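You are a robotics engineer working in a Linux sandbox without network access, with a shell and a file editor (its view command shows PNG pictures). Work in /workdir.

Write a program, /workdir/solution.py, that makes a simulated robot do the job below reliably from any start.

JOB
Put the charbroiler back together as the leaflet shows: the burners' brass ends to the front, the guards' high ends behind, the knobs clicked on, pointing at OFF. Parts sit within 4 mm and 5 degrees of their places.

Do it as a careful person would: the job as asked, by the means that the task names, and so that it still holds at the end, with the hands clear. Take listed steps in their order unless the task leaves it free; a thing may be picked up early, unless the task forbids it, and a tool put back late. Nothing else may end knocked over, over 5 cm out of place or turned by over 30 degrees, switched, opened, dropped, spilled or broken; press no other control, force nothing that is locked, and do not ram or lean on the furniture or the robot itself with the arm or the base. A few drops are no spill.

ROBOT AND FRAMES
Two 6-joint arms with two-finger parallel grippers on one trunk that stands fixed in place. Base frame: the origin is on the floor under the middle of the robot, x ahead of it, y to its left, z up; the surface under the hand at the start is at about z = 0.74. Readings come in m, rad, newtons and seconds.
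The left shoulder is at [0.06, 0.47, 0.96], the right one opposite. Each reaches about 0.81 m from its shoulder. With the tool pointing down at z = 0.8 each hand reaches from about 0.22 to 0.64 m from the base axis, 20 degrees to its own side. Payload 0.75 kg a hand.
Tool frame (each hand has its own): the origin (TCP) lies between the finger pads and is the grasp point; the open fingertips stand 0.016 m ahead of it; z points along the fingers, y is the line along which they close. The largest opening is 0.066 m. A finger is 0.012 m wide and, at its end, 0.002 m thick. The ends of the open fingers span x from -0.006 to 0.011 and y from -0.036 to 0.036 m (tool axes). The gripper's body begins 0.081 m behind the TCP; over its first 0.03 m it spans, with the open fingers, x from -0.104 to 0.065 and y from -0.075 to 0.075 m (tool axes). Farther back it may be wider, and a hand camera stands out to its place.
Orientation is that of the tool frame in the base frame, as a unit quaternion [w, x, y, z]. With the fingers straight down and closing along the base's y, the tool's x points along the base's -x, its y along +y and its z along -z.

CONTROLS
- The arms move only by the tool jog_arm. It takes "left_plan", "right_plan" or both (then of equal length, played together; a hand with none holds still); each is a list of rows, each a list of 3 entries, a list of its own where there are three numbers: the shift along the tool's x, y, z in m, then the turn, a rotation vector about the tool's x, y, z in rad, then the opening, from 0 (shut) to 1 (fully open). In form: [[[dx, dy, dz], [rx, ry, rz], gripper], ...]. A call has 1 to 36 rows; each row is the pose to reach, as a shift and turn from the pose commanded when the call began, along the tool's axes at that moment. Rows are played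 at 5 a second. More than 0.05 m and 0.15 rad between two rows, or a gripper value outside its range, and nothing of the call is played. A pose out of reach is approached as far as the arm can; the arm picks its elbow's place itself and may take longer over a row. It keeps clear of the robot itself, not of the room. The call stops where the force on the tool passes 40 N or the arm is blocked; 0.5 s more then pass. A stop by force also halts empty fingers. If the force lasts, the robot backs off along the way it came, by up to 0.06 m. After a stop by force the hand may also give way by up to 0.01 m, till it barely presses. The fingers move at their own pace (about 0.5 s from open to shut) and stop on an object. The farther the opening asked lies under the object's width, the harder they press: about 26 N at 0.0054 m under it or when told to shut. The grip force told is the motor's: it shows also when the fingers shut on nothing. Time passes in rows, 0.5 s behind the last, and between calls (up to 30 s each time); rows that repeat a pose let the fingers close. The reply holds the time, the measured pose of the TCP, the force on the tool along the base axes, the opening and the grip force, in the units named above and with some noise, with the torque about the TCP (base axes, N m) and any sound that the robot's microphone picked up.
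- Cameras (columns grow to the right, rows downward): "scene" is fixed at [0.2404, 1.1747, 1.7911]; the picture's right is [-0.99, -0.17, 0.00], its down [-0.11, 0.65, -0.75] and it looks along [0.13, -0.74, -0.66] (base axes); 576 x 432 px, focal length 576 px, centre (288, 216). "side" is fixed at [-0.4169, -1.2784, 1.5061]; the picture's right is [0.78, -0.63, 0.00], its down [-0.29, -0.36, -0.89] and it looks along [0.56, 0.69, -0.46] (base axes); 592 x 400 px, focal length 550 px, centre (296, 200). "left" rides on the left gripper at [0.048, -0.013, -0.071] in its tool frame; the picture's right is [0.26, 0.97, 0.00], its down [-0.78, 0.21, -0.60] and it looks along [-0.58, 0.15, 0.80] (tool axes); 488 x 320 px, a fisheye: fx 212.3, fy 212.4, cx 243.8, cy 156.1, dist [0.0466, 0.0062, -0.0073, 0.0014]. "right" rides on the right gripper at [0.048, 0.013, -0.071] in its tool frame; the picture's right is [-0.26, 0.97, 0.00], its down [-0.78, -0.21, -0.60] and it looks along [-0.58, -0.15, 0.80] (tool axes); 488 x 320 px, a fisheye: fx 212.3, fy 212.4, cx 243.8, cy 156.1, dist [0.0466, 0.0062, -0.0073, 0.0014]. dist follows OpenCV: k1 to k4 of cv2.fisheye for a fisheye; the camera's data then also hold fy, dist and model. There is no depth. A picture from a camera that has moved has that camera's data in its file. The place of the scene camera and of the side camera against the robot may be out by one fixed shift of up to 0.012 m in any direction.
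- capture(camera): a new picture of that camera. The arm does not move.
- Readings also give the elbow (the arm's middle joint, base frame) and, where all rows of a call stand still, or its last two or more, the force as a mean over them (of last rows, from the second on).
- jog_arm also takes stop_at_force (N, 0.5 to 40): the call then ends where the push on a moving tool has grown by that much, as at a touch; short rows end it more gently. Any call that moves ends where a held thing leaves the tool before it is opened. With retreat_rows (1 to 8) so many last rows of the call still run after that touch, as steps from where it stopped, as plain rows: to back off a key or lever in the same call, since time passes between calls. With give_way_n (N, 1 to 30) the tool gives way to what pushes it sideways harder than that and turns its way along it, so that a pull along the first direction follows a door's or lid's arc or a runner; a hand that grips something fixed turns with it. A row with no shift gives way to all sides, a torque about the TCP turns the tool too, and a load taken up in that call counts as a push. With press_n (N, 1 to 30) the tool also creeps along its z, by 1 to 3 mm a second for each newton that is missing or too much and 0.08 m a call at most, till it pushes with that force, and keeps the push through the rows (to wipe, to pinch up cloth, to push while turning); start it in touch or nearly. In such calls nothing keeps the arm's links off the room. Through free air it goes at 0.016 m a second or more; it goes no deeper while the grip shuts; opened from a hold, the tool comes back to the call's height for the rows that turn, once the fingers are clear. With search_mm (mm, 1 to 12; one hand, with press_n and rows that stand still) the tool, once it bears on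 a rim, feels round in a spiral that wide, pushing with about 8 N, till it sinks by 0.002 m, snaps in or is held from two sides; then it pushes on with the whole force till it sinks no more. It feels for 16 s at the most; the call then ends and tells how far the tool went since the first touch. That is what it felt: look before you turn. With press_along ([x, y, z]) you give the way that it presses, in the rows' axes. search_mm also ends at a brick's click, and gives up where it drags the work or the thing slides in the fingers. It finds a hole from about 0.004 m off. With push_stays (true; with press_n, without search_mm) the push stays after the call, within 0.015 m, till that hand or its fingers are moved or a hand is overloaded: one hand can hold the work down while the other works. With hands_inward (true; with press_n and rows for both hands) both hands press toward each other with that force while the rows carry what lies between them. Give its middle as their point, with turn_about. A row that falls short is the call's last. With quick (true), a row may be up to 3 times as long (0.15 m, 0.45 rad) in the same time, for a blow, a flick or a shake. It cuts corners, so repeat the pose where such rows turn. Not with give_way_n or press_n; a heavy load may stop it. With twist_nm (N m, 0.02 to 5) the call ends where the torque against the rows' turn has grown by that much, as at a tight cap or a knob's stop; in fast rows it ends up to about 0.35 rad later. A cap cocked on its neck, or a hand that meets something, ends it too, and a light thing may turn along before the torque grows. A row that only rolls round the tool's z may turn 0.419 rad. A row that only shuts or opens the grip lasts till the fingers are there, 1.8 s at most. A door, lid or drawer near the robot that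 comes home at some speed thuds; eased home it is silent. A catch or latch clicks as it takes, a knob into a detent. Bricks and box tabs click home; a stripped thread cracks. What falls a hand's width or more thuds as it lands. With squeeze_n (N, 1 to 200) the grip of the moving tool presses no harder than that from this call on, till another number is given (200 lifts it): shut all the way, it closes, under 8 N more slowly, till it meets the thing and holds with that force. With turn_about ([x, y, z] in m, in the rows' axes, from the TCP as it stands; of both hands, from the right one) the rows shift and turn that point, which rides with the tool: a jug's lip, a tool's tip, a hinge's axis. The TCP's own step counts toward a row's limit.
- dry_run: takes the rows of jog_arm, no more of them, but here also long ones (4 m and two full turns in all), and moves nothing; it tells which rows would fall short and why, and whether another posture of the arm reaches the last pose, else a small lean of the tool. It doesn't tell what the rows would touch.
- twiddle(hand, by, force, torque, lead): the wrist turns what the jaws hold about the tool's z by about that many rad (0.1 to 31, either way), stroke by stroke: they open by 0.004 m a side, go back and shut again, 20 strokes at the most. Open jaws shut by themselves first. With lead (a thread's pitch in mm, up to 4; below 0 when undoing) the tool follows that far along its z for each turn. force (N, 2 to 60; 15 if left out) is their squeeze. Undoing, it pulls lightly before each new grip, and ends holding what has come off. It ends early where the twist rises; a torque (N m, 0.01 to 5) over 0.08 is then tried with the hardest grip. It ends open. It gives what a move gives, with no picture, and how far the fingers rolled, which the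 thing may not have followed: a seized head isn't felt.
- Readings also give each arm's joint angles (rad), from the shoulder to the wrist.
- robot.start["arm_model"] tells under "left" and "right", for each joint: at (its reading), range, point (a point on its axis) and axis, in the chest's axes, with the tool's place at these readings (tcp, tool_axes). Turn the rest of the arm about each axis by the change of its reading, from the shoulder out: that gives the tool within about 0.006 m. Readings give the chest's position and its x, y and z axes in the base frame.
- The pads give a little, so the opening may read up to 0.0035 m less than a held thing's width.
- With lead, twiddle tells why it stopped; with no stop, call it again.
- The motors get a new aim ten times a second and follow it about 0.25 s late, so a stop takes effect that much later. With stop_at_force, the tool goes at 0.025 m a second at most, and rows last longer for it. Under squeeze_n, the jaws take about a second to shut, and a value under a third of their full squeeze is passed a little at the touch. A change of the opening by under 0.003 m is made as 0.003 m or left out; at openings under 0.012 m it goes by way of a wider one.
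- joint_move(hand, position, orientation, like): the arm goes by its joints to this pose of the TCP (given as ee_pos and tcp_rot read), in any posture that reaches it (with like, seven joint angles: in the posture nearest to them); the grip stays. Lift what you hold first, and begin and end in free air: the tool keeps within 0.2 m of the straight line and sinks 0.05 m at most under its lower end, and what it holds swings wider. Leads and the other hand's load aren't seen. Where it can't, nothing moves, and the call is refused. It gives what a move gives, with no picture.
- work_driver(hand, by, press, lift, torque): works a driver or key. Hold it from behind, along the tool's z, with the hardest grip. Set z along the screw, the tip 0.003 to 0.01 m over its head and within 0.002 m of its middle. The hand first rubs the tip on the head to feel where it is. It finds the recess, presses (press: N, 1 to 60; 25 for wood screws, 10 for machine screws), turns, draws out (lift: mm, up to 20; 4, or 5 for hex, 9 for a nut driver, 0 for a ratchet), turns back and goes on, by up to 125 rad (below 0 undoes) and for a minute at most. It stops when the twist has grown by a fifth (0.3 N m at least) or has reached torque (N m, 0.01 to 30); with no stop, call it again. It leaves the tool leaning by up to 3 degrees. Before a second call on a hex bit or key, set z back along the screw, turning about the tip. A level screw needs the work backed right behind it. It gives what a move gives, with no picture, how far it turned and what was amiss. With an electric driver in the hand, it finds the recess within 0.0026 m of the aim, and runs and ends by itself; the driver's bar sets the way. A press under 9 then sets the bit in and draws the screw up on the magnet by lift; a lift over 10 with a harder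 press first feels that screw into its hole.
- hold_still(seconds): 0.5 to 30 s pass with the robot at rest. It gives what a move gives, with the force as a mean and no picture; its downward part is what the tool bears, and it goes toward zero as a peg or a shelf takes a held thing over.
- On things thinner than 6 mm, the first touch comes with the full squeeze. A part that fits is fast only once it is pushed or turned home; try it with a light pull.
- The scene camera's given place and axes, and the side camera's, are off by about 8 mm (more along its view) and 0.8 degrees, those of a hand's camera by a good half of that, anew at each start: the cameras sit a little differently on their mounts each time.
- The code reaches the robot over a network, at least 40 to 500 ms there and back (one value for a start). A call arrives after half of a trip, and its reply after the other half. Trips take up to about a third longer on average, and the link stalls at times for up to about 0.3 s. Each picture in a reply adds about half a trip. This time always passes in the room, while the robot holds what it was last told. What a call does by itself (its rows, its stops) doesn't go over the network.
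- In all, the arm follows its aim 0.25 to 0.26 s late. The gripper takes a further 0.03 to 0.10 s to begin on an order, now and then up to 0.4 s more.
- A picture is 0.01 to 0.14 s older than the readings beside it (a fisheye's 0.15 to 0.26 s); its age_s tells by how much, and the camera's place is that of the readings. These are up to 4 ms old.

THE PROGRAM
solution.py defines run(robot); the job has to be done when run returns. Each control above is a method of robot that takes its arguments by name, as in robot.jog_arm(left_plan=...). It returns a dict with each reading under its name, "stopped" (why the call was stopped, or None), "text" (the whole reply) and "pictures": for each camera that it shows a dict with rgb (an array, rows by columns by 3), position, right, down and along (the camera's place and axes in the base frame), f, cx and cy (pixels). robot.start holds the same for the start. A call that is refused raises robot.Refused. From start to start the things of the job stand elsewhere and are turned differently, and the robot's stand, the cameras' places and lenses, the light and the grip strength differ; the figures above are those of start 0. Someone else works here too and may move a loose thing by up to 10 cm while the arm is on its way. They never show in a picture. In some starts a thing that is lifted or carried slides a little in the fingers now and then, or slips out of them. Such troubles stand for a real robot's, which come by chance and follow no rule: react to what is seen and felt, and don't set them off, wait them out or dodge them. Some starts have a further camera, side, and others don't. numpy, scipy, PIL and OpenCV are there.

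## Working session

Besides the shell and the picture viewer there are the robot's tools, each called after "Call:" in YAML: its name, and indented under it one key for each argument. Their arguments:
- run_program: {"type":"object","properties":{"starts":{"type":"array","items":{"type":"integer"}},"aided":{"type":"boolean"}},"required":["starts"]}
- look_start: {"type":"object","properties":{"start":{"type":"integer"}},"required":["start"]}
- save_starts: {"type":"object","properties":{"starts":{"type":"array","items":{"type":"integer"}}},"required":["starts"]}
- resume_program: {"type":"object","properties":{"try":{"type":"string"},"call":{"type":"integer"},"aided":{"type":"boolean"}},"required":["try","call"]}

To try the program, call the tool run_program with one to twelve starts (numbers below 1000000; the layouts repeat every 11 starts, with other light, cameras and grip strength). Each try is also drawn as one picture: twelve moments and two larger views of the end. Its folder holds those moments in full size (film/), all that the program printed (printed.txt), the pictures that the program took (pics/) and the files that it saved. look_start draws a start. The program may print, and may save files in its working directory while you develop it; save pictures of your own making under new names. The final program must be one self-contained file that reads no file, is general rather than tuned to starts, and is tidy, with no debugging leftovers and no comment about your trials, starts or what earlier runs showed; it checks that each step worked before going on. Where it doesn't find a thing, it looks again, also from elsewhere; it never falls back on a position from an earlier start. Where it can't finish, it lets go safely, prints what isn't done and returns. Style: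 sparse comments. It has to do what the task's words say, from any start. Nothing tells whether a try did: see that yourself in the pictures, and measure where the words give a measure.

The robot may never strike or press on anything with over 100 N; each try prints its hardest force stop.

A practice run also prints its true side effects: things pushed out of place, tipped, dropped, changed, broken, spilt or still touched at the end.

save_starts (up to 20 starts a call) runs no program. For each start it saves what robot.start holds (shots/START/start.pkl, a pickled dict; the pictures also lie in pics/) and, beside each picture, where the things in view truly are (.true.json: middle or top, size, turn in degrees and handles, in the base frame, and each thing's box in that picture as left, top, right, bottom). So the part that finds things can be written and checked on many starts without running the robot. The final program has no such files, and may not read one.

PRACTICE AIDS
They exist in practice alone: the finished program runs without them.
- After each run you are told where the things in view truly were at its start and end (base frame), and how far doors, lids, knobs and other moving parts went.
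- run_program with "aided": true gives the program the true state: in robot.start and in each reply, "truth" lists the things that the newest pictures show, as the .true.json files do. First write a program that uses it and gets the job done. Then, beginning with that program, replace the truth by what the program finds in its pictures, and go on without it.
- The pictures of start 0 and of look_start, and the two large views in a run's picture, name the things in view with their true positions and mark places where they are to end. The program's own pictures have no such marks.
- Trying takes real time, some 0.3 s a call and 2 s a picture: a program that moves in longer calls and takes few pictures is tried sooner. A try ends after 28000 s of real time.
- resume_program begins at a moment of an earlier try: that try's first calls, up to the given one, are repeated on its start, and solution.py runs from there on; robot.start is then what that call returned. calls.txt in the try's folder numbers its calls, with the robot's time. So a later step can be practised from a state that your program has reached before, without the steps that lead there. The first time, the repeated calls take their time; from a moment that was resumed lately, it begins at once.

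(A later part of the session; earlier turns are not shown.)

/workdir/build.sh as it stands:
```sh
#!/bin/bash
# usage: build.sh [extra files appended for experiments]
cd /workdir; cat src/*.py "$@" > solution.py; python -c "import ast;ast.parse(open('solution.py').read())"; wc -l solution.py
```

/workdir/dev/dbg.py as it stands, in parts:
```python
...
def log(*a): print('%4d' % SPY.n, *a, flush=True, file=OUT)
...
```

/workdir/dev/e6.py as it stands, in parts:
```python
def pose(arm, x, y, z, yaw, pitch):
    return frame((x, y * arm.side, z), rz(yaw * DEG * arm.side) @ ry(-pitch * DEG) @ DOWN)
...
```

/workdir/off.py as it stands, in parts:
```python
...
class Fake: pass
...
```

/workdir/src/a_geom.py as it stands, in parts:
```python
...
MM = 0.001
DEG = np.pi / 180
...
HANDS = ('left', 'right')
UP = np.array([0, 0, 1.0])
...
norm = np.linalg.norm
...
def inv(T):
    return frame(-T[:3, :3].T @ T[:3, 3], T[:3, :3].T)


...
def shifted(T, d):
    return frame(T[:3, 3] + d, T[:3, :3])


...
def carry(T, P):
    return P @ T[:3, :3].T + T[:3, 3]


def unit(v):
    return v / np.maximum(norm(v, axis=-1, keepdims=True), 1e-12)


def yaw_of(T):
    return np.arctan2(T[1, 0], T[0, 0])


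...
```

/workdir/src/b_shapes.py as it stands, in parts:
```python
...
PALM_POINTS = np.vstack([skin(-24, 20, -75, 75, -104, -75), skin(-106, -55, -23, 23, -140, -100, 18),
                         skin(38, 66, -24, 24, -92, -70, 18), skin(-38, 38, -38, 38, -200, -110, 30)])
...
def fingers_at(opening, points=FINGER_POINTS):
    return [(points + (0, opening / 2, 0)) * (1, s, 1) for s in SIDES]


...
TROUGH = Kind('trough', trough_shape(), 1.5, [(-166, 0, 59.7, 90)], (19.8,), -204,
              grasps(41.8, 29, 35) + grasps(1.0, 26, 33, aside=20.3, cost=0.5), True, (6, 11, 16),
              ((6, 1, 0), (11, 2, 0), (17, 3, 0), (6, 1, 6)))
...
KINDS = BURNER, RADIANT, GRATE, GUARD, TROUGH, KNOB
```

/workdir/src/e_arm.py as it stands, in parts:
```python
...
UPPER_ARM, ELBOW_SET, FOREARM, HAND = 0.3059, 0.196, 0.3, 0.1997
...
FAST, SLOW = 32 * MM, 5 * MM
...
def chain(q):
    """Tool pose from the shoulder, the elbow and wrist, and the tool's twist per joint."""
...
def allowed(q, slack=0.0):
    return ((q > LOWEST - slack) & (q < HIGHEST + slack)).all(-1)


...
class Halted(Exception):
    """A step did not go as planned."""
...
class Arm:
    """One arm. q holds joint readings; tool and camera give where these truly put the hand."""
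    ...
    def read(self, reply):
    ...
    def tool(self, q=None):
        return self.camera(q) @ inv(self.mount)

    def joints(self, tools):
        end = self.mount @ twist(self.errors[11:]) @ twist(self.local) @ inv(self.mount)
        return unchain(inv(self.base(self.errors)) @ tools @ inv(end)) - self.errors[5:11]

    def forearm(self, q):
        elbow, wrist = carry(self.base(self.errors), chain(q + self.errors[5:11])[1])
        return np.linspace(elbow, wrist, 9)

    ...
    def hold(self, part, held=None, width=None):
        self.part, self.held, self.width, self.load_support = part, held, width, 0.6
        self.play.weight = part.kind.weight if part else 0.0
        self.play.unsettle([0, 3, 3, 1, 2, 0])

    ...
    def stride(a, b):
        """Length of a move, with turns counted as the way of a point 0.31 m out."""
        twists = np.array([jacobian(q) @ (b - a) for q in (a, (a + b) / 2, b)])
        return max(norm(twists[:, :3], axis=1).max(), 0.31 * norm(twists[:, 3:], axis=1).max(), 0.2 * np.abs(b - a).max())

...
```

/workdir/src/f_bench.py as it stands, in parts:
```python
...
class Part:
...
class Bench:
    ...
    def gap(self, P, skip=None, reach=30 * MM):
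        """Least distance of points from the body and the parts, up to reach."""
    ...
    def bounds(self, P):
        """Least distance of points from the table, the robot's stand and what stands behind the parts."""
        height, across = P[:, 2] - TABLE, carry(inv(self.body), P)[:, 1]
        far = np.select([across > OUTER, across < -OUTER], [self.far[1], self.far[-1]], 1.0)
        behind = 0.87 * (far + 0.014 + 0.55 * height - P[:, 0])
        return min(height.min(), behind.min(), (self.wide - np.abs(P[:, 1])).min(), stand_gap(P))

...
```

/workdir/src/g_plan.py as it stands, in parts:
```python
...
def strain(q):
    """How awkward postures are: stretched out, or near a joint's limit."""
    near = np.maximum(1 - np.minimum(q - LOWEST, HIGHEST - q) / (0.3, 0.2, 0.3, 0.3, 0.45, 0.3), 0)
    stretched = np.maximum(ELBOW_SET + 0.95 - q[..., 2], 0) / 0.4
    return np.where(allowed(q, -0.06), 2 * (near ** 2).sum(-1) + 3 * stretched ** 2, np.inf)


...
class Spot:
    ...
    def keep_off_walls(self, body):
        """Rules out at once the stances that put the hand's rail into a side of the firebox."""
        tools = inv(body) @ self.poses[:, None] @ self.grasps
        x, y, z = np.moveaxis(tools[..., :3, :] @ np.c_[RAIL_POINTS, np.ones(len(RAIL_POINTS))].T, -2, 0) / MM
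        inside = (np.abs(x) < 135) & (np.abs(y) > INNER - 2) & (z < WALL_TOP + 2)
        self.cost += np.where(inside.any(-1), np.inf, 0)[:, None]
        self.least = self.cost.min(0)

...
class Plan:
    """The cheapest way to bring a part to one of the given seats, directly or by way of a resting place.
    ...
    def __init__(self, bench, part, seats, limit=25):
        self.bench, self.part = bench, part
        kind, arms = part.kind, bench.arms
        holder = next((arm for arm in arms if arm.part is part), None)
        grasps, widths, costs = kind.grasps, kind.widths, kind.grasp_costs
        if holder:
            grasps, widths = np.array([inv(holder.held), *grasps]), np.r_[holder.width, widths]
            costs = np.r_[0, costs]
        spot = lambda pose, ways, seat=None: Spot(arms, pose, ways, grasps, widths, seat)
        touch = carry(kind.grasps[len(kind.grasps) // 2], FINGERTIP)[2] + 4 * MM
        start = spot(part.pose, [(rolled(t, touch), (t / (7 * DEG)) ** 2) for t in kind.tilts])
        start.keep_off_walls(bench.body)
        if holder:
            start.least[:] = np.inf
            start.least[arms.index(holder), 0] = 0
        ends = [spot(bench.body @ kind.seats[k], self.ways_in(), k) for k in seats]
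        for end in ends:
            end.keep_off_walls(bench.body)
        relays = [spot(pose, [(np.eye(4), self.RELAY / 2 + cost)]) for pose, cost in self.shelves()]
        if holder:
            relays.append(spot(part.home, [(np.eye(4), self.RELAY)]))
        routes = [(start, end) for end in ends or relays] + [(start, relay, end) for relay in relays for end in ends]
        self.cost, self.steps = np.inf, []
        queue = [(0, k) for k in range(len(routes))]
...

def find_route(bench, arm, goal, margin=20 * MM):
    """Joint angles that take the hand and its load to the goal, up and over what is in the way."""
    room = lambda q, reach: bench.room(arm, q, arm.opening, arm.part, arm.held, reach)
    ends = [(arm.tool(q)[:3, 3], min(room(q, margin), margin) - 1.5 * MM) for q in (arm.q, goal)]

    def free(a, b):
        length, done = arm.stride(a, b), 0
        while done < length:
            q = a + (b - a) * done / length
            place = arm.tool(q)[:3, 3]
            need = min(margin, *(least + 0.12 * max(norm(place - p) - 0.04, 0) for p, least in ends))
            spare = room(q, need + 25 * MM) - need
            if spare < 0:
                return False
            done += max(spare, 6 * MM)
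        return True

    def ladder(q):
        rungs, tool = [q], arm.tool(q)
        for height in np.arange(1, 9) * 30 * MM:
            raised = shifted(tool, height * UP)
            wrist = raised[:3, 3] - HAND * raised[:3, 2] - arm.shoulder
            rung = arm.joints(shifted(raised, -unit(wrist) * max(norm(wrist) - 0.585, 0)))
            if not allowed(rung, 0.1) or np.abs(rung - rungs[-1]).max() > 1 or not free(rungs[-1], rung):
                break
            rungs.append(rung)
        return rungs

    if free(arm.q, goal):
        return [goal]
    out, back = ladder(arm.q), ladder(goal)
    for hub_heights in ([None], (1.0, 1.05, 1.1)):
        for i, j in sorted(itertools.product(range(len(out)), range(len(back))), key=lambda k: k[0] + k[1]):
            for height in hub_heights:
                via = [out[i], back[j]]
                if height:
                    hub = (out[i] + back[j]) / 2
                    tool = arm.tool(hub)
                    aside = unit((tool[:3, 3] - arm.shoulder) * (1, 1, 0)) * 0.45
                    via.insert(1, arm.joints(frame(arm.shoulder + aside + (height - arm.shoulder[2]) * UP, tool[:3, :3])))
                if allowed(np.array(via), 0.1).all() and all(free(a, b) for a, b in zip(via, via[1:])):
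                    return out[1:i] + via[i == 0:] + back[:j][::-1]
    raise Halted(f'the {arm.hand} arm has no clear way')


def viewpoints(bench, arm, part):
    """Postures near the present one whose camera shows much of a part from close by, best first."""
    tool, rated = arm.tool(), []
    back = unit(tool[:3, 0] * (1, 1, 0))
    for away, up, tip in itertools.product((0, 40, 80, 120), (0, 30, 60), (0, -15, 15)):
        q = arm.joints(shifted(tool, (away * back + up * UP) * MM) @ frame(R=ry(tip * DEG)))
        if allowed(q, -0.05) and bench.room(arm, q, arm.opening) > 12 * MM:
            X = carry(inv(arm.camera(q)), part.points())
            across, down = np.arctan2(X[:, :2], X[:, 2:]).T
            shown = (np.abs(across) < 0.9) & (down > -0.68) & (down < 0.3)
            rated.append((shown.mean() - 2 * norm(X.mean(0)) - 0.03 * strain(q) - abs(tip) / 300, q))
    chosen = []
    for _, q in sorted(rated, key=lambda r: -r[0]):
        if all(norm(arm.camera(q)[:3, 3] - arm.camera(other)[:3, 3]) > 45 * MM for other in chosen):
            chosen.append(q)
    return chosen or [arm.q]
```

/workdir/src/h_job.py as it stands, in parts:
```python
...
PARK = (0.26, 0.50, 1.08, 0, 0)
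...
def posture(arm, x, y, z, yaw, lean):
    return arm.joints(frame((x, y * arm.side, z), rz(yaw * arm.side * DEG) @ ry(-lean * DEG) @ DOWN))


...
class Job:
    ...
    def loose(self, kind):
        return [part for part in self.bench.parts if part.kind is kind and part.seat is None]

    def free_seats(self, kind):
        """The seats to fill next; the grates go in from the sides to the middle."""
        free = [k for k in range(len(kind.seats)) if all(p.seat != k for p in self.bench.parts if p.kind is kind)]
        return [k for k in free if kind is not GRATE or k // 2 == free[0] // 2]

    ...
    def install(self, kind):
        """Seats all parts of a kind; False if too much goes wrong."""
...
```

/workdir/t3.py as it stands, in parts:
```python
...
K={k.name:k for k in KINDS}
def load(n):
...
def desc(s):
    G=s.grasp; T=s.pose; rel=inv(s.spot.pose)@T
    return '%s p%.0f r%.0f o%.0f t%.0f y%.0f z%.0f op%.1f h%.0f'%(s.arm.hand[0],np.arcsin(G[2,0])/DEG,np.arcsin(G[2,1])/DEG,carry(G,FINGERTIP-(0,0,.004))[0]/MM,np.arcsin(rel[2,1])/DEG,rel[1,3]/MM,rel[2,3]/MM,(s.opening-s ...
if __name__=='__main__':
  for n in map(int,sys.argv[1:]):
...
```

```bash
cd /workdir; python3 - <<'EOF'
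s=open('src/g_plan.py').read()
s=s.replace('''        start.keep_off_walls(bench.body)
        if holder:
            start.least[:] = np.inf
            start.least[arms.index(holder), 0] = 0
''','''        if holder:
            start.least[:] = np.inf
            start.least[arms.index(holder), 0] = 0
        elif not part.level:
            start.keep_off_walls(bench.body)
''')
open('src/g_plan.py','w').write(s)
EOF
cat > sub.py <<'EOF'
def sub(path, old, new, count=1):
    s=open(path).read()
    assert old in s, (path, old[:70])
    open(path,'w').write(s.replace(old,new,count))
EOF
cat > lg.sh <<'EOF'
#!/bin/bash
# usage: lg.sh run  -> key events
grep -E "PLAN|RAKE|TROUBLE|SITS|MISSEATED|!!|search|survey|Error|slow|END" /workdir/runs/$1/log.txt | cut -c1-${2:-170}
EOF
cat > lr.sh <<'EOF'
#!/bin/bash
# usage: lr.sh run a b -> log lines of calls a..b
awk -v a=$2 -v b=$3 '$1>=a && $1<=b' /workdir/runs/$1/log.txt | sed -E 's/ +/ /g; s/dtool \[[^]]*\] ?//; s/true-mine/T/' | cut -c1-${4:-190}
EOF
chmod +x lg.sh lr.sh; ./build.sh dev/dbg.py
```

```text
1914 solution.py
```

Call:
run_program:
  starts: [16]
  aided: true

```text
start 16: the program ran to its end; ended at 1020 s after 431 calls; force stops 0; side effects: sw grate2 is still touched; picture: runs/018_start16/film.png
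truly, at the start (base frame, m): tube burner middle [0.264, 0.413, 0.752], turned 11.0 degrees; flame radiant middle [0.47, 0.36, 0.753], turned 0.0 degrees; tube burner middle [0.337, 0.391, 0.752], turned -1.0 degrees; flame radiant middle [0.563, 0.355, 0.753], turned -1.0 degrees; tube burner middle [0.39, 0.332, 0.752], turned 7.0 degrees; flame radiant middle [0.658, 0.344, 0.753], turned -2.0 degrees; cast iron grate middle [0.257, -0.324, 0.752], turned -14.0 degrees; cast iron grate middle [0.378, -0.315, 0.752], turned 4.0 degrees; cast iron grate middle [0.474, -0.302, 0.752], turned -1.0 degrees; cast iron grate middle [0.555, -0.303, 0.752], turned 3.0 degrees; cast iron grate middle [0.697, -0.304, 0.752], turned 21.0 degrees; splash guard middle [0.457, 0.551, 0.781], turned -103.0 degrees; splash guard middle [0.439, 0.67, 0.781], turned -100.0 degrees; grease trough middle [0.698, -0.546, 0.76], turned 89.0 degrees; gas knob middle [0.334, -0.548, 0.755], turned -69.0 degrees; gas knob middle [0.397, -0.505, 0.755], turned -80.0 degrees
truly, at the end (base frame, m): tube burner middle [0.52, 0.129, 0.802], turned -90.0 degrees; flame radiant middle [0.52, 0.03, 0.835], turned 90.0 degrees; tube burner middle [0.519, -0.07, 0.802], turned -90.0 degrees; flame radiant middle [0.521, 0.128, 0.835], turned -90.0 degrees; tube burner middle [0.52, 0.029, 0.802], turned -90.0 degrees; flame radiant middle [0.521, -0.069, 0.835], turned -90.0 degrees; cast iron grate middle [0.52, -0.09, 0.868], turned 90.0 degrees; cast iron grate middle [0.52, 0.151, 0.868], turned -90.0 degrees; cast iron grate middle [0.274, -0.493, 1.068], turned 90.0 degrees; cast iron grate middle [0.555, -0.303, 0.752], turned 3.0 degrees; cast iron grate middle [0.697, -0.304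, 0.752], turned 21.0 degrees; splash guard middle [0.457, 0.551, 0.781], turned -103.0 degrees; splash guard middle [0.439, 0.67, 0.781], turned -100.0 degrees; grease trough middle [0.698, -0.546, 0.76], turned 89.0 degrees; gas knob middle [0.334, -0.548, 0.755], turned -69.0 degrees; gas knob middle [0.397, -0.505, 0.755], turned -80.0 degrees
the right arm has no clear way
the right arm has no clear way
the right arm has no clear way
the right arm has no clear way
the right arm has no clear way
the right arm has no clear way
the right arm has no clear way
not done: grate
seated 332000 calls 431 sim 1020 cpu 342
```

```bash
cd /workdir; ./lg.sh 018_start16 | head -70
```

```text
  48 search 17 found; missing {} 
  48 survey {} body [505.7  21.5] -0.30 cpu 48
  48 PLAN burner [378. 325. 740.] cost 1.4 0.6s seat 1 l p-24 r-7 o1 w24 t0 z0 op7.0 h50 | l p-24 r-7 o1 w24 t0 z0 op7.0 h40
  64 PLAN burner [377. 325. 791.] cost 0.5 0.1s seat 1 l p-23 r-8 o1 w24 t0 z0 op7.0 h40
  87 SITS burner [-0.3 -1.2  0.   0.   0.   0.3] true-mine [0.8 0.4 0.7] yaw -0.3
  87 PLAN burner [251. 407. 740.] cost 1.5 0.1s seat 2 l p-22 r20 o0 w24 t0 z0 op3.5 h50 | l p-22 r20 o0 w24 t0 z0 op5.0 h40
 101 PLAN burner [254. 403. 788.] cost 0.2 0.1s seat 2 l p-23 r21 o1 w24 t0 z0 op7.0 h40
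 126 SITS burner [ 1.9  0.3  0.   0.   0.  -0.1] true-mine [-1.5 -1.7  0.7] yaw 0.2
 126 PLAN burner [324. 384. 740.] cost 10.3 0.4s seat 0 l p8 r-7 o0 w24 t0 z0 op5.0 h50 | l p8 r-7 o0 w24 t0 z0 op5.0 h50 | r p-30 r-20 o0 w24 t0 z0 op3.5 h50 | r p-30 r-
 138 PLAN burner [325. 386. 792.] cost 10.2 0.2s seat 0 l p9 r-9 o-0 w24 t0 z0 op3.5 h50 | r p-30 r-20 o0 w24 t0 z0 op3.5 h50 | r p-30 r-20 o0 w24 t0 z0 op2.5 h40
 147 PLAN burner [297.  57. 820.] cost 7.4 0.1s seat 0 r p-30 r-20 o0 w24 t0 z0 op3.5 h50 | r p-30 r-20 o0 w24 t0 z0 op2.5 h40
 161 PLAN burner [298.  59. 869.] cost 6.4 0.1s seat 0 r p-30 r-19 o-0 w24 t0 z17 op7.0 h23
 182 SITS burner [ 1.3 -0.5  0.   0.   0.   0.2] true-mine [-1.7  1.2  0.7] yaw -0.1
 182 PLAN radiant [458. 352. 740.] cost 0.9 0.8s seat 1 l p32 r0 o1 w52 t0 z0 op6.9 h50 | l p32 r0 o1 w52 t4 z2 op6.9 h40
 195 PLAN radiant [456. 354. 792.] cost 0.2 0.1s seat 1 l p33 r0 o1 w52 t4 z2 op6.9 h40
 195 slow route 7.4
 217 SITS radiant [-0.5 -0.5  0.   0.   0.   0.1] true-mine [-0.1  0.4 -0. ] yaw -0.1
 217 PLAN radiant [551. 347. 740.] cost 0.9 0.8s seat 2 l p-16 r0 o-0 w52 t0 z0 op6.9 h50 | l p-16 r0 o-0 w52 t7 z3 op3.5 h39
 232 PLAN radiant [549. 348. 790.] cost 0.8 0.1s seat 2 l p-16 r0 o-1 w52 t7 z3 op3.5 h39
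 258 SITS radiant [ 0.5 -1.9  0.   0.   0.  -0. ] true-mine [ 1.  -0.5 -0. ] yaw 0.1
 258 RAKE radiant (array([-59.9,   2.6,   0. ]), 0.056, False) [24, 16, 8]
 267 PLAN radiant [587. 338. 740.] cost 4.7 0.9s seat 0 l p8 r0 o0 w52 t0 z0 op6.9 h50 | l p8 r0 o0 w52 t0 z0 op5.0 h50 | r p-32 r0 o-1 w52 t0 z0 op5.0 h50 | r p-32 r0 o-
 279 PLAN radiant [584. 338. 788.] cost 4.8 1.0s seat 0 l p8 r0 o2 w52 t0 z0 op5.0 h50 | r p-32 r0 o-1 w52 t0 z0 op5.0 h50 | r p-32 r0 o-1 w52 t-7 z3 op2.5 h51
 288 PLAN radiant [310.  23. 820.] cost 2.1 0.5s seat 0 r p-32 r0 o-1 w52 t0 z0 op5.0 h50 | r p-32 r0 o-1 w52 t-7 z3 op2.5 h51
 304 PLAN radiant [305.  20. 865.] cost 1.4 0.1s seat 0 r p-32 r0 o-2 w52 t-7 z3 op2.5 h51
 324 SITS radiant [0.3 1.7 0.  0.  0.  0. ] true-mine [ 1.4 -0.1 -0. ] yaw 0.0
 324 PLAN grate [ 241. -332.  740.] cost 2.0 0.2s seat 0 r p24 r0 o0 w10 t0 z0 op5.0 h50 | r p24 r0 o0 w10 t0 z0 op5.0 h56
 337 PLAN grate [ 241. -333.  792.] cost 0.2 0.1s seat 0 r p24 r0 o-1 w10 t0 z0 op5.0 h56
 355 SITS grate [ 0.1 -1.   0.   0.   0.  -0.2] true-mine [-0.8 -0.2  0.7] yaw 0.3
 355 PLAN grate [ 362. -323.  740.] cost 4.3 0.4s seat 1 r p-16 r0 o-0 w41 t0 z0 op5.0 h50 | r p-16 r0 o-0 w41 t0 z0 op5.0 h50 | l p-16 r0 o0 w10 t0 z0 op5.0 h50 | l p-16
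 367 PLAN grate [ 364. -322.  793.] cost 4.2 0.4s seat 1 r p-17 r0 o-1 w41 t0 z0 op5.0 h50 | l p-16 r0 o0 w10 t0 z0 op5.0 h50 | l p-16 r0 o0 w10 t0 z0 op5.0 h56
 382 PLAN grate [310.  24. 820.] cost 1.7 0.4s seat 1 l p-16 r0 o0 w10 t0 z0 op5.0 h50 | l p-16 r0 o0 w10 t0 z0 op5.0 h56
 397 PLAN grate [312.  21. 870.] cost 0.0 0.1s seat 1 l p-16 r-0 o-1 w10 t0 z0 op5.0 h56
 412 SITS grate [ 0.5 -0.1  0.   0.   0.  -0.5] true-mine [0.  0.2 0.7] yaw 0.5
 412 PLAN grate [ 459. -311.  740.] cost 1.2 0.2s seat 2 r p40 r0 o-0 w41 t0 z0 op5.0 h50 | r p40 r0 o-0 w41 t0 z0 op5.0 h20
 425 PLAN grate [ 459. -311.  791.] cost 0.2 0.1s seat 2 r p39 r0 o-0 w41 t0 z0 op3.5 h20
 425 TROUBLE the right arm has no clear way
 426 PLAN grate [ 457. -310.  836.] cost 0.2 0.1s seat 2 r p39 r0 o-0 w41 t0 z0 op3.5 h20
 426 TROUBLE the right arm has no clear way
 427 PLAN grate [ 456. -311.  881.] cost 0.2 0.1s seat 2 r p39 r0 o-0 w41 t0 z0 op3.5 h20
 427 TROUBLE the right arm has no clear way
 428 PLAN grate [ 454. -310.  926.] cost 0.2 0.1s seat 2 r p39 r0 o-0 w41 t0 z0 op3.5 h20
 428 TROUBLE the right arm has no clear way
 429 PLAN grate [ 453. -310.  971.] cost 0.2 0.1s seat 2 r p39 r0 o-0 w41 t0 z0 op3.5 h20
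 429 TROUBLE the right arm has no clear way
 430 PLAN grate [ 452. -310. 1015.] cost 0.2 0.1s seat 2 r p39 r0 o-0 w41 t0 z0 op3.5 h20
 430 TROUBLE the right arm has no clear way
 430 PLAN grate [ 452. -310. 1015.] cost 0.2 0.1s seat 2 r p39 r0 o-0 w41 t0 z0 op3.5 h20
 431 END sim 1020 s cpu 342 s
```

```bash
cd /workdir; cat > t18.py <<'EOF'
# kinematic dry run of the whole job: python3 t18.py 2 3 ...
exec(open('t3.py').read().split("if __name__")[0])
V=os.environ.get('V')
def move(a,path,pace=FAST,touching=False):
    a.q=np.array(path[-1]); a.command=chain(a.q)[0]
    if a.part: a.part.pose=a.tool()@a.held
Arm.move=move; Arm.anchor=lambda a:None; Arm.send=lambda a,*x,**k:{'text':'click','stopped':None}
PEND=[0]
def sf(a,w): a.opening=w if w or not PEND[0] else PEND[0]-1*MM; a.grip=w/.066
Arm.set_fingers=sf
def creep(a,goal,*x,**k):
    q=a.joints(goal)
    if not allowed(q,.08): raise Halted('cannot reach')
    move(a,[q])
Arm.creep=creep
Bench.look=lambda b,a:None; Bench.measure=lambda *a,**k:True
ot=Job.take
def take(j,part,s):
    PEND[0]=s.width; ot(j,part,s); PEND[0]=0
Job.take=take
Job.press_on=lambda j,a,s:(creep(a,s.pose@inv(a.held)),True)[1]
ST=dict()
oroute=find_route
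FAILS=[]
def find_route(b,a,goal,*x,**k):
    t=time.time()
    try: r=oroute(b,a,goal,*x,**k)
    except Halted:
        print('  NO ROUTE',a.hand,a.part and a.part.kind.name,a.tool()[:3,3],a.tool(goal)[:3,3],'%.1fs'%(time.time()-t)); r=[goal]
    ST['route'].append(time.time()-t); return r
op=Plan.__init__
def pi(P,b,part,*a,**k):
    t=time.time(); op(P,b,part,*a,**k); ST['plan'].append(time.time()-t)
    if not any(x.part for x in b.arms):
        ST['txt'].append('%s%.0f%s'%(part.kind.name[:2],P.cost,'R' if len(P.steps)>2 else ''))
        if V: print(part.kind.name,'%.2f %.2f'%tuple(part.pose[:2,3]),'cost %.1f %.1fs'%(P.cost,time.time()-t),P.steps[-1].spot.seat if P.steps else None,' | '.join(desc(s) for s in P.steps[:1]+P.steps[-1:]),len(P.steps))
Plan.__init__=pi
ork=Job.rake
def rk(j,part,r): ST['txt'].append('<%.0f%s%s>'%(norm(r.shift)/MM,'L' if r.lengthwise else '','' if r.opening else 's')); ork(j,part,r)
Job.rake=rk
for n in map(int,sys.argv[1:]):
    J=Job.__new__(Job); J.bench=B=load(n); ST.update(route=[],plan=[],txt=[])
    for a in B.arms: move(a,[posture(a,*PARK)]); a.opening=.066
    for kind in KINDS:
        if kind.name not in os.environ.get('K',kind.name) or not J.install(kind):
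            if kind.name in os.environ.get('K',kind.name): ST['txt'].append('FAIL')
            for a in B.arms: a.hold(None); move(a,[posture(a,*PARK)])
            for p in J.loose(kind): p.seat=J.free_seats(kind)[0]; p.pose=B.body@kind.seats[p.seat]
    print(n,' '.join(ST['txt']),'| route %d %.0fs max %.1f plan %.0fs max %.1f'%(len(ST['route']),sum(ST['route']),max(ST['route']),sum(ST['plan']),max(ST['plan'])),flush=True)
EOF
export OMP_NUM_THREADS=1; timeout 550 python3 -m cProfile -s cumtime t18.py 5 2>&1 | head -50 | cut -c1-200
```

```text
  NO ROUTE right grate [ 0.472 -0.317  0.811] [ 0.508 -0.036  0.897] 39.8s
no trough can be taken
no trough can be taken
no trough can be taken
no trough can be taken
no trough can be taken
no trough can be taken
no trough can be taken
5 bu1 bu2 bu10R bu7 ra1 ra1 <70> ra5R ra2 gr2 gr4R gr2 gr1 gr3R gr0 <110> gr5R gr2 gu0 gu3R gu0 FAIL kn0 kn1 kn3 | route 71 124s max 39.8 plan 12s max 1.1
         41628663 function calls (41613368 primitive calls) in 141.281 seconds

   Ordered by: cumulative time

   ncalls  tottime  percall  cumtime  percall filename:lineno(function)
    405/1    0.008    0.000  141.283  141.283 {built-in method builtins.exec}
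        1    0.001    0.001  141.283  141.283 t18.py:1(<module>)
        6    0.001    0.000  139.361   23.227 h_job.py:287(install)
       53    0.001    0.000  139.356    2.629 h_job.py:272(advance)
    29187    1.399    0.000  126.304    0.004 f_bench.py:67(room)
       71    0.001    0.000  124.130    1.748 h_job.py:40(travel)
       71    0.002    0.000  124.117    1.748 t18.py:25(find_route)
       71    0.031    0.000  124.114    1.748 g_plan.py:226(find_route)
       46    0.000    0.000  123.313    2.681 h_job.py:48(go)
     1681    0.640    0.000  122.941    0.073 g_plan.py:231(free)
     2360    0.007    0.000  122.776    0.052 {built-in method builtins.all}
    26912    0.116    0.000  114.841    0.004 g_plan.py:228(<lambda>)
     2120    0.012    0.000  112.563    0.053 g_plan.py:266(<genexpr>)
       22    0.002    0.000  107.587    4.890 h_job.py:217(put)
   109867   10.272    0.000   82.656    0.001 f_bench.py:42(gap)
    46209   15.765    0.000   36.013    0.001 a_geom.py:157(distance)
  6611950   33.219    0.000   33.219    0.000 {method 'reduce' of 'numpy.ufunc' objects}
       31    0.001    0.000   27.043    0.872 h_job.py:111(fetch)
   110564    3.412    0.000   23.532    0.000 f_bench.py:54(bounds)
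       22    0.000    0.000   16.662    0.757 t18.py:18(take)
       22    0.002    0.000   16.661    0.757 h_job.py:129(take)
   139751    2.968    0.000   14.899    0.000 f_bench.py:24(stand_gap)
  2190068   14.781    0.000   14.781    0.000 a_geom.py:72(carry)
  2560031    1.631    0.000   12.908    0.000 {method 'min' of 'numpy.ndarray' objects}
       44    0.004    0.000   12.146    0.276 t18.py:32(pi)
       44    0.052    0.001   12.141    0.276 g_plan.py:94(__init__)
  2560106    1.029    0.000   11.278    0.000 _methods.py:45(_amin)
    56483    0.184    0.000   10.890    0.000 e_arm.py:141(tool)
    58390    0.254    0.000   10.291    0.000 e_arm.py:138(camera)
   247703    2.883    0.000   10.180    0.000 _linalg.py:2623(norm)
     1266    0.006    0.000    9.994    0.008 g_plan.py:130(<genexpr>)
      750    0.013    0.000    9.989    0.013 g_plan.py:76(stance)
      641    0.044    0.000    9.972    0.016 g_plan.py:29(rate)
    58390    0.698    0.000    8.944    0.000 e_arm.py:130(modelled)
    46236    8.483    0.000    8.483    0.000 {method 'reduceat' of 'numpy.ufunc' objects}
   122118    2.969    0.000    8.346    0.000 e_arm.py:13(chain)
```

```bash
cd /workdir; cat > t19.py <<'EOF'
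exec(open('t3.py').read().split("if __name__")[0])
def restore(run,why,k=0,n=None):
    D=pickle.load(open('runs/%s/snaps.pkl'%run,'rb')); S=[s for s in D['snaps'] if s['why']==why and (n is None or s['n']>=n)][k]
    r=Fake(); r.start=D['start']; B=Bench(r); B.body,B.far,B.wide=S['body'],S['far'],S['wide']
    for name,T,seat,level,home in S['parts']:
        p=Part(K[name],T); p.seat,p.level,p.home=seat,level,home; B.parts.append(p)
    for a,d,l in zip(B.arms,S['arms'],S['loads']): a.__dict__.update(d); a.part=None if l is None else B.parts[l]
    return B,S
def parts_room(B,arm,q):
    tool,fingers=arm.tool(q),np.vstack(fingers_at(arm.opening))
    G=[carry(tool,fingers),carry(tool,PALM_POINTS),arm.forearm(q)]+([carry(tool@arm.held,arm.part.kind.points)] if arm.part else [])
    return np.array([[B.bounds(P),B.gap(P,arm.part,.1)] for P in G]).ravel()/MM
if __name__=='__main__':
    np.set_printoptions(precision=2,suppress=True,linewidth=200)
    B,S=restore(sys.argv[1],'route'); arm=B.arms[HANDS.index(S['hand'])]
    for q in (arm.q,S['goal']):
        tool=arm.tool(q)
        for height in np.arange(0,9)*30*MM:
            raised = shifted(tool, height * UP)
            wrist = raised[:3, 3] - HAND * raised[:3, 2] - arm.shoulder
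            rung = arm.joints(shifted(raised, -unit(wrist) * max(norm(wrist) - 0.585, 0)))
            print(rung,arm.tool(rung)[:3,3],parts_room(B,arm,rung).round())
EOF
python3 t19.py 018_start16
```

```text
[0.08 0.56 1.82 0.89 0.94 1.06] [ 0.46 -0.32  0.81] [ 59.  54.  81.  69. 226. 100.  51.  38.]
[0.08 0.49 1.82 0.85 0.99 1.14] [ 0.46 -0.32  0.84] [ 89.  77. 111.  93. 256. 100.  81.  44.]
[0.08 0.43 1.8  0.82 1.04 1.21] [ 0.46 -0.32  0.87] [119. 100. 141. 100. 286. 100. 111.  44.]
[0.08 0.37 1.77 0.78 1.1  1.27] [ 0.46 -0.32  0.9 ] [149. 100. 171. 100. 316. 100. 141.  44.]
[0.08 0.32 1.74 0.76 1.16 1.34] [ 0.46 -0.32  0.93] [179. 100. 201. 100. 334. 100. 171.  46.]
[0.08 0.28 1.69 0.73 1.23 1.41] [ 0.46 -0.32  0.96] [209. 100. 231. 100. 333. 100. 201.  62.]
[0.08 0.25 1.63 0.71 1.29 1.47] [ 0.46 -0.32  0.99] [239. 100. 261. 100. 332. 100. 231.  86.]
[0.08 0.22 1.57 0.7  1.36 1.53] [ 0.46 -0.32  1.02] [269. 100. 291. 100. 332. 100. 261. 100.]
[0.08 0.2  1.49 0.69 1.43 1.59] [ 0.46 -0.32  1.05] [299. 100. 308. 100. 332. 100. 291. 100.]
[ 0.94  0.8   1.03 -0.69  0.98 -1.89] [ 0.5  -0.04  0.9 ] [143.  16. 165.  43. 266. 100. 136.   8.]
[ 0.94  0.77  0.98 -0.66  1.05 -1.94] [ 0.5  -0.04  0.93] [173.  38. 195.  67. 281. 100. 166.  13.]
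[ 0.94  0.75  0.92 -0.63  1.11 -2.  ] [ 0.5  -0.04  0.96] [203.  67. 214.  89. 292. 100. 196.  13.]
[ 0.94  0.75  0.83 -0.61  1.19 -2.06] [ 0.5  -0.04  0.99] [233.  96. 233. 100. 294. 100. 226.  13.]
[ 0.94  0.76  0.71 -0.59  1.28 -2.12] [ 0.5  -0.04  1.02] [263. 100. 253. 100. 292. 100. 256.  29.]
[ 0.94  0.8   0.53 -0.57  1.4  -2.2 ] [ 0.5  -0.04  1.05] [293. 100. 275. 100. 281. 100. 278.  57.]
[ 0.94  0.79  0.47 -0.56  1.47 -2.24] [ 0.49 -0.05  1.07] [319. 100. 292. 100. 284. 100. 291.  83.]
[ 0.94  0.74  0.47 -0.56  1.5  -2.26] [ 0.48 -0.06  1.09] [341. 100. 307. 100. 296. 100. 303. 100.]
[ 0.94  0.7   0.48 -0.56  1.53 -2.28] [ 0.48 -0.07  1.11] [362. 100. 321. 100. 306. 100. 315. 100.]
```

```bash
cd /workdir; python3 - <<'EOF'
s=open('src/g_plan.py').read()
a=s.index('def find_route'); b=s.index('def viewpoints')
s=s[:a]+'''def find_route(bench, arm, goal, margin=20 * MM):
    """Joint angles that take the hand and its load to the goal, up and over what is in the way."""
    room = lambda q, reach: bench.room(arm, q, arm.opening, arm.part, arm.held, reach)
    stop = lambda q: (q, arm.tool(q)[:3, 3], room(q, margin) - 1.5 * MM)

    def free(a, b, widening=0.15):
        length = arm.stride(a[0], b[0])
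        spans = [(0, length)]
        for low, high in spans:
            middle = (low + high) / 2
            q = a[0] + (b[0] - a[0]) * middle / max(length, MM)
            place = arm.tool(q)[:3, 3]
            need = min(margin, *(least + widening * norm(place - p) for _, p, least in (a, b)))
            spare = room(q, need + 30 * MM) - need
            if spare < 0:
                return False
            step = max(spare, 5 * MM)
            spans += [span for span in ((low, middle - step), (middle + step, high)) if span[0] < span[1]]
        return True

    def ladder(q):
        rungs, tool = [stop(q)], arm.tool(q)
        for height in np.arange(1, 9) * 30 * MM:
            raised = shifted(tool, height * UP)
            wrist = raised[:3, 3] - HAND * raised[:3, 2] - arm.shoulder
            rung = stop(arm.joints(shifted(raised, -unit(wrist) * max(norm(wrist) - 0.585, 0))))
            if not allowed(rung[0], 0.1) or np.abs(rung[0] - rungs[-1][0]).max() > 1:
                break
            if rung[2] < min(rungs[0][2], 4 * MM) or not free(rungs[-1], rung, 0):
                break
            rungs.append(rung)
        return rungs

    def drawn_in(q):
        return stop(np.r_[q[0], 0.1, 1.4, q[3:]])

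    if free(stop(arm.q), stop(goal)):
        return [goal]
    out, back = ladder(arm.q), ladder(goal)
    pairs = sorted(itertools.product(range(len(out)), range(len(back))), key=sum)
    for shares in ((), (0.5,), (0, 1)):
        for i, j in pairs:
            hubs = [drawn_in(out[i][0] + (back[j][0] - out[i][0]) * share) for share in shares]
            stops = [out[i], *hubs, back[j]]
            if all(hub[2] > 0.8 * margin for hub in hubs) and all(map(free, stops, stops[1:])):
                # Stopping twice at a corner keeps the arm from cutting it.
                return [q for q, _, _ in out[1:i + 1] + stops[i == 0:] + back[:j + 1][::-1]]
    if margin > 10 * MM:
        return find_route(bench, arm, goal, margin / 2)
    raise Halted(f'the {arm.hand} arm has no clear way')


'''+s[b:]
open('src/g_plan.py','w').write(s)
EOF
export OMP_NUM_THREADS=1; (timeout 570 python3 t18.py 2 3 4 5 6 7 > o1.txt 2>&1 &) ; timeout 570 python3 t18.py 8 9 10 11 12 > o2.txt 2>&1; sleep 20; cat o1.txt o2.txt | uniq -c | cut -c1-250
```

```text
      1 2 bu6R bu3 bu10R bu6 bu11 ra3 ra5R ra2 <90> ra6R ra3 gr2 gr5R gr3 gr1 gr6R gr2 <140> gr4 gu1 gu3R gu1 tr1 kn0 kn0 kn3R kn0 | route 83 29s max 2.8 plan 13s max 1.2
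      1 3 bu4R bu1 bu4 bu7R bu3 ra2 ra3 <120> ra4R ra1 gr4 gr4R gr2 gr0 gr4R gr1 <60Ls> <180> gr2 gu1 gu3R gu0 tr1 kn0 kn0 kn2 | route 77 26s max 1.7 plan 22s max 5.9
      7 no radiant can be taken
      1 4 bu4R bu1 bu6R bu3 buinf bu18R buinf bu13 ra4R ra1 ra5R ra1 <110> rainf rainf rainf rainf rainf rainf rainf rainf rainf rainf rainf rainf rainf rainf FAIL gr2 gr7R gr4 gr1 gr7 <200> gr1 gu3R gu0 gu5R gu2 tr0 kn0 kn0 kn0 | route 82 24s max 2.
      7 no trough can be taken
      1 5 bu1 bu2 bu10R bu7 ra1 ra1 <70> ra5R ra2 gr2 gr4R gr2 gr1 gr3R gr0 <110> gr5R gr2 gu0 gu3R gu0 FAIL kn0 kn1 kn3 | route 71 24s max 1.3 plan 11s max 0.9
      1 6 bu4R bu1 bu5 bu6R bu3 ra2 ra3 ra5R ra1 grinf <50> gr2 gr5R gr2 gr0 gr4R gr1 gr3 gu2 gu3R gu0 tr1 kn0 kn0 kn3R kn0 | route 78 25s max 1.8 plan 38s max 25.6
      1 8 bu4 bu4 buinf bu15R buinf bu13 ra2 ra2 <120> ra6R ra4 gr4 gr5R gr2 gr3 <70> gr4R gr1 <200> gr6R gr3 gu2 gu3R gu1 tr1 kn0 kn0 kn3 | route 75 27s max 1.7 plan 13s max 1.0
      1 9 bu2 bu3 bu10R bu6 ra1 ra1 <100> ra5R ra2 gr2 gr4R gr2 gr1 gr3R gr0 gr7 gu0 gu3R gu0 tr1 kn0 kn1 kn3R kn0 | route 74 23s max 1.7 plan 15s max 2.2
      1 10 bu4R bu1 bu4 bu6R bu3 ra2 ra3 <100> ra4R ra1 gr8R gr2 gr4R gr2 gr1 gr4R gr1 <50s> gr2 gu2 gu3R gu0 tr0 kn0 kn0 kn3R kn0 | route 81 25s max 1.9 plan 34s max 20.8
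      1 11 bu3R bu0 bu4R bu1 bu5R bu1 ra3R ra0 ra4R ra1 <140> ra5R ra2 gr2 gr3 gr0 gr2 <60L> <170> gr0 gu3 gu3R gu0 tr1 kn0 kn0 kn0 | route 81 24s max 1.2 plan 13s max 1.2
      1 12 bu3R bu0 bu5R bu2 bu9R bu4 ra3R ra1 ra4R ra1 <100> ra4 gr2 gr5R gr3 gr0 gr2 <100> gr1 gu3R gu0 gu3 tr1 kn0 kn0 kn1 | route 84 22s max 1.6 plan 18s max 4.7
```

```bash
cd /workdir; export OMP_NUM_THREADS=1; cat o1.txt | tail -3 | cut -c1-250; V=1 K="burner radiant" timeout 250 python3 t18.py 4 8 2>&1 | uniq | cut -c1-200 | grep -v "cost inf 0.[0-9]s None  0" ; python3 - <<'EOF'
exec(open('t3.py').read().split("if __name__")[0])
for n in range(2,13):
    B=load(n); print(n,B.body[:2,3],[(p.pose[:2,3].round(2),round(yaw_of(p.pose)/DEG),round(min(strain(a.joints(p.pose@p.kind.grasps)).min() for a in B.arms),1)) for p in B.parts if p.kind is TROUGH])
EOF
```

```text
no trough can be taken
5 bu1 bu2 bu10R bu7 ra1 ra1 <70> ra5R ra2 gr2 gr4R gr2 gr1 gr3R gr0 <110> gr5R gr2 gu0 gu3R gu0 FAIL kn0 kn1 kn3 | route 71 24s max 1.3 plan 11s max 0.9
6 bu4R bu1 bu5 bu6R bu3 ra2 ra3 ra5R ra1 grinf <50> gr2 gr5R gr2 gr0 gr4R gr1 gr3 gu2 gu3R gu0 tr1 kn0 kn0 kn3R kn0 | route 78 25s max 1.8 plan 38s max 25.6
burner 0.35 0.27 cost 4.2 0.3s 1 l p24 r0 o-2 t0 y0 z0 op7.0 h50 | r p-32 r7 o1 t0 y0 z0 op7.0 h40 4
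burner 0.36 -0.06 cost 1.1 0.2s 1 r p-32 r7 o1 t0 y0 z0 op5.0 h50 | r p-32 r7 o1 t0 y0 z0 op7.0 h40 2
burner 0.43 0.30 cost 6.5 0.4s 0 l p16 r0 o-1 t0 y0 z0 op7.0 h50 | r p-22 r-20 o0 t0 y0 z0 op5.0 h40 4
burner 0.36 -0.02 cost 3.4 0.3s 0 r p-22 r-20 o0 t0 y0 z0 op3.5 h50 | r p-22 r-20 o0 t0 y0 z0 op5.0 h40 2
burner 0.26 0.24 cost 18.3 1.8s 2 l p-31 r14 o-9 t0 y0 z0 op3.5 h50 | r p30 r-20 o-20 t0 y0 z22 op5.0 h18 4
burner 0.36 -0.13 cost 12.7 0.2s 2 r p30 r-20 o-20 t0 y0 z0 op3.5 h50 | r p30 r-20 o-20 t0 y0 z22 op5.0 h18 2
radiant 0.51 0.26 cost 4.3 1.0s 1 l p16 r0 o0 t0 y0 z0 op6.9 h50 | r p32 r0 o-1 t4 y0 z2 op6.9 h40 4
radiant 0.37 -0.02 cost 1.3 0.5s 1 r p32 r0 o-1 t0 y0 z0 op5.0 h50 | r p32 r0 o-1 t4 y0 z2 op6.9 h40 2
radiant 0.61 0.27 cost 5.0 1.0s 0 l p-32 r0 o1 t-4 y-1 z0 op5.0 h50 | r p-24 r0 o-1 t-7 y0 z3 op3.5 h51 4
radiant 0.37 -0.06 cost 1.4 0.9s 0 r p-24 r0 o-1 t0 y0 z0 op5.0 h50 | r p-24 r0 o-1 t-7 y0 z3 op3.5 h51 2
no radiant can be taken
no radiant can be taken
no radiant can be taken
no radiant can be taken
no radiant can be taken
no radiant can be taken
no radiant can be taken
4 bu4R bu1 bu6R bu3 buinf bu18R buinf bu13 ra4R ra1 ra5R ra1 <110> rainf rainf rainf rainf rainf rainf rainf rainf rainf rainf rainf rainf rainf rainf FAIL | route 36 10s max 1.7 plan 11s max 1.8
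burner 0.31 0.31 cost 4.0 0.8s 2 l p-30 r20 o0 t0 y0 z0 op3.5 h50 | l p-30 r20 o0 t0 y0 z0 op2.5 h40 2
burner 0.39 0.34 cost 3.5 0.6s 1 l p-32 r-7 o1 t0 y0 z0 op7.0 h50 | l p-32 r-7 o1 t0 y0 z0 op7.0 h40 2
burner 0.45 0.36 cost 15.1 0.2s 0 l p0 r0 o0 t0 y0 z0 op5.0 h50 | r p-24 r-7 o-19 t0 y0 z22 op2.5 h18 4
burner 0.37 0.02 cost 12.6 0.2s 0 r p-24 r-7 o-19 t0 y0 z0 op7.0 h50 | r p-24 r-7 o-19 t0 y0 z22 op2.5 h18 2
radiant 0.61 0.33 cost 1.8 0.6s 2 l p-32 r0 o1 t0 y0 z0 op6.9 h50 | l p-32 r0 o1 t-7 y0 z3 op2.5 h51 2
radiant 0.53 0.36 cost 2.2 0.6s 1 l p-40 r0 o2 t0 y0 z0 op6.9 h50 | l p-40 r0 o2 t7 y0 z3 op6.9 h39 2
radiant 0.59 0.32 cost 6.4 0.8s 0 l p0 r0 o0 t0 y0 z0 op6.9 h50 | r p-32 r0 o-11 t-7 y0 z3 op2.5 h51 4
radiant 0.38 0.02 cost 3.9 0.4s 0 r p-32 r0 o-11 t0 y0 z0 op5.0 h50 | r p-32 r0 o-11 t-7 y0 z3 op2.5 h51 2
8 bu4 bu4 buinf bu15R buinf bu13 ra2 ra2 <120> ra6R ra4 | route 26 8s max 0.8 plan 6s max 0.8
2 [ 0.542 -0.03 ] [(array([ 0.63, -0.65]), 178, np.float64(0.0))]
3 [ 0.515 -0.018] [(array([ 0.67, -0.59]), 152, np.float64(0.0))]
4 [ 0.568 -0.058] [(array([ 0.44, -0.66]), 14, np.float64(0.0))]
5 [0.519 0.025] [(array([ 0.69, -0.55]), 89, np.float64(inf))]
6 [ 0.518 -0.021] [(array([ 0.61, -0.6 ]), 165, np.float64(0.0))]
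7 [ 0.574 -0.119] [(array([ 0.59, -0.71]), 86, np.float64(0.0))]
8 [0.576 0.022] [(array([ 0.66, -0.49]), 176, np.float64(0.0))]
9 [0.53 0.  ] [(array([ 0.68, -0.58]), 48, np.float64(0.0))]
10 [ 0.521 -0.03 ] [(array([ 0.53, -0.66]), 15, np.float64(0.0))]
11 [ 0.533 -0.136] [(array([ 0.55, -0.77]), 163, np.float64(0.0))]
12 [ 0.515 -0.067] [(array([ 0.62, -0.68]), 36, np.float64(0.0))]
```

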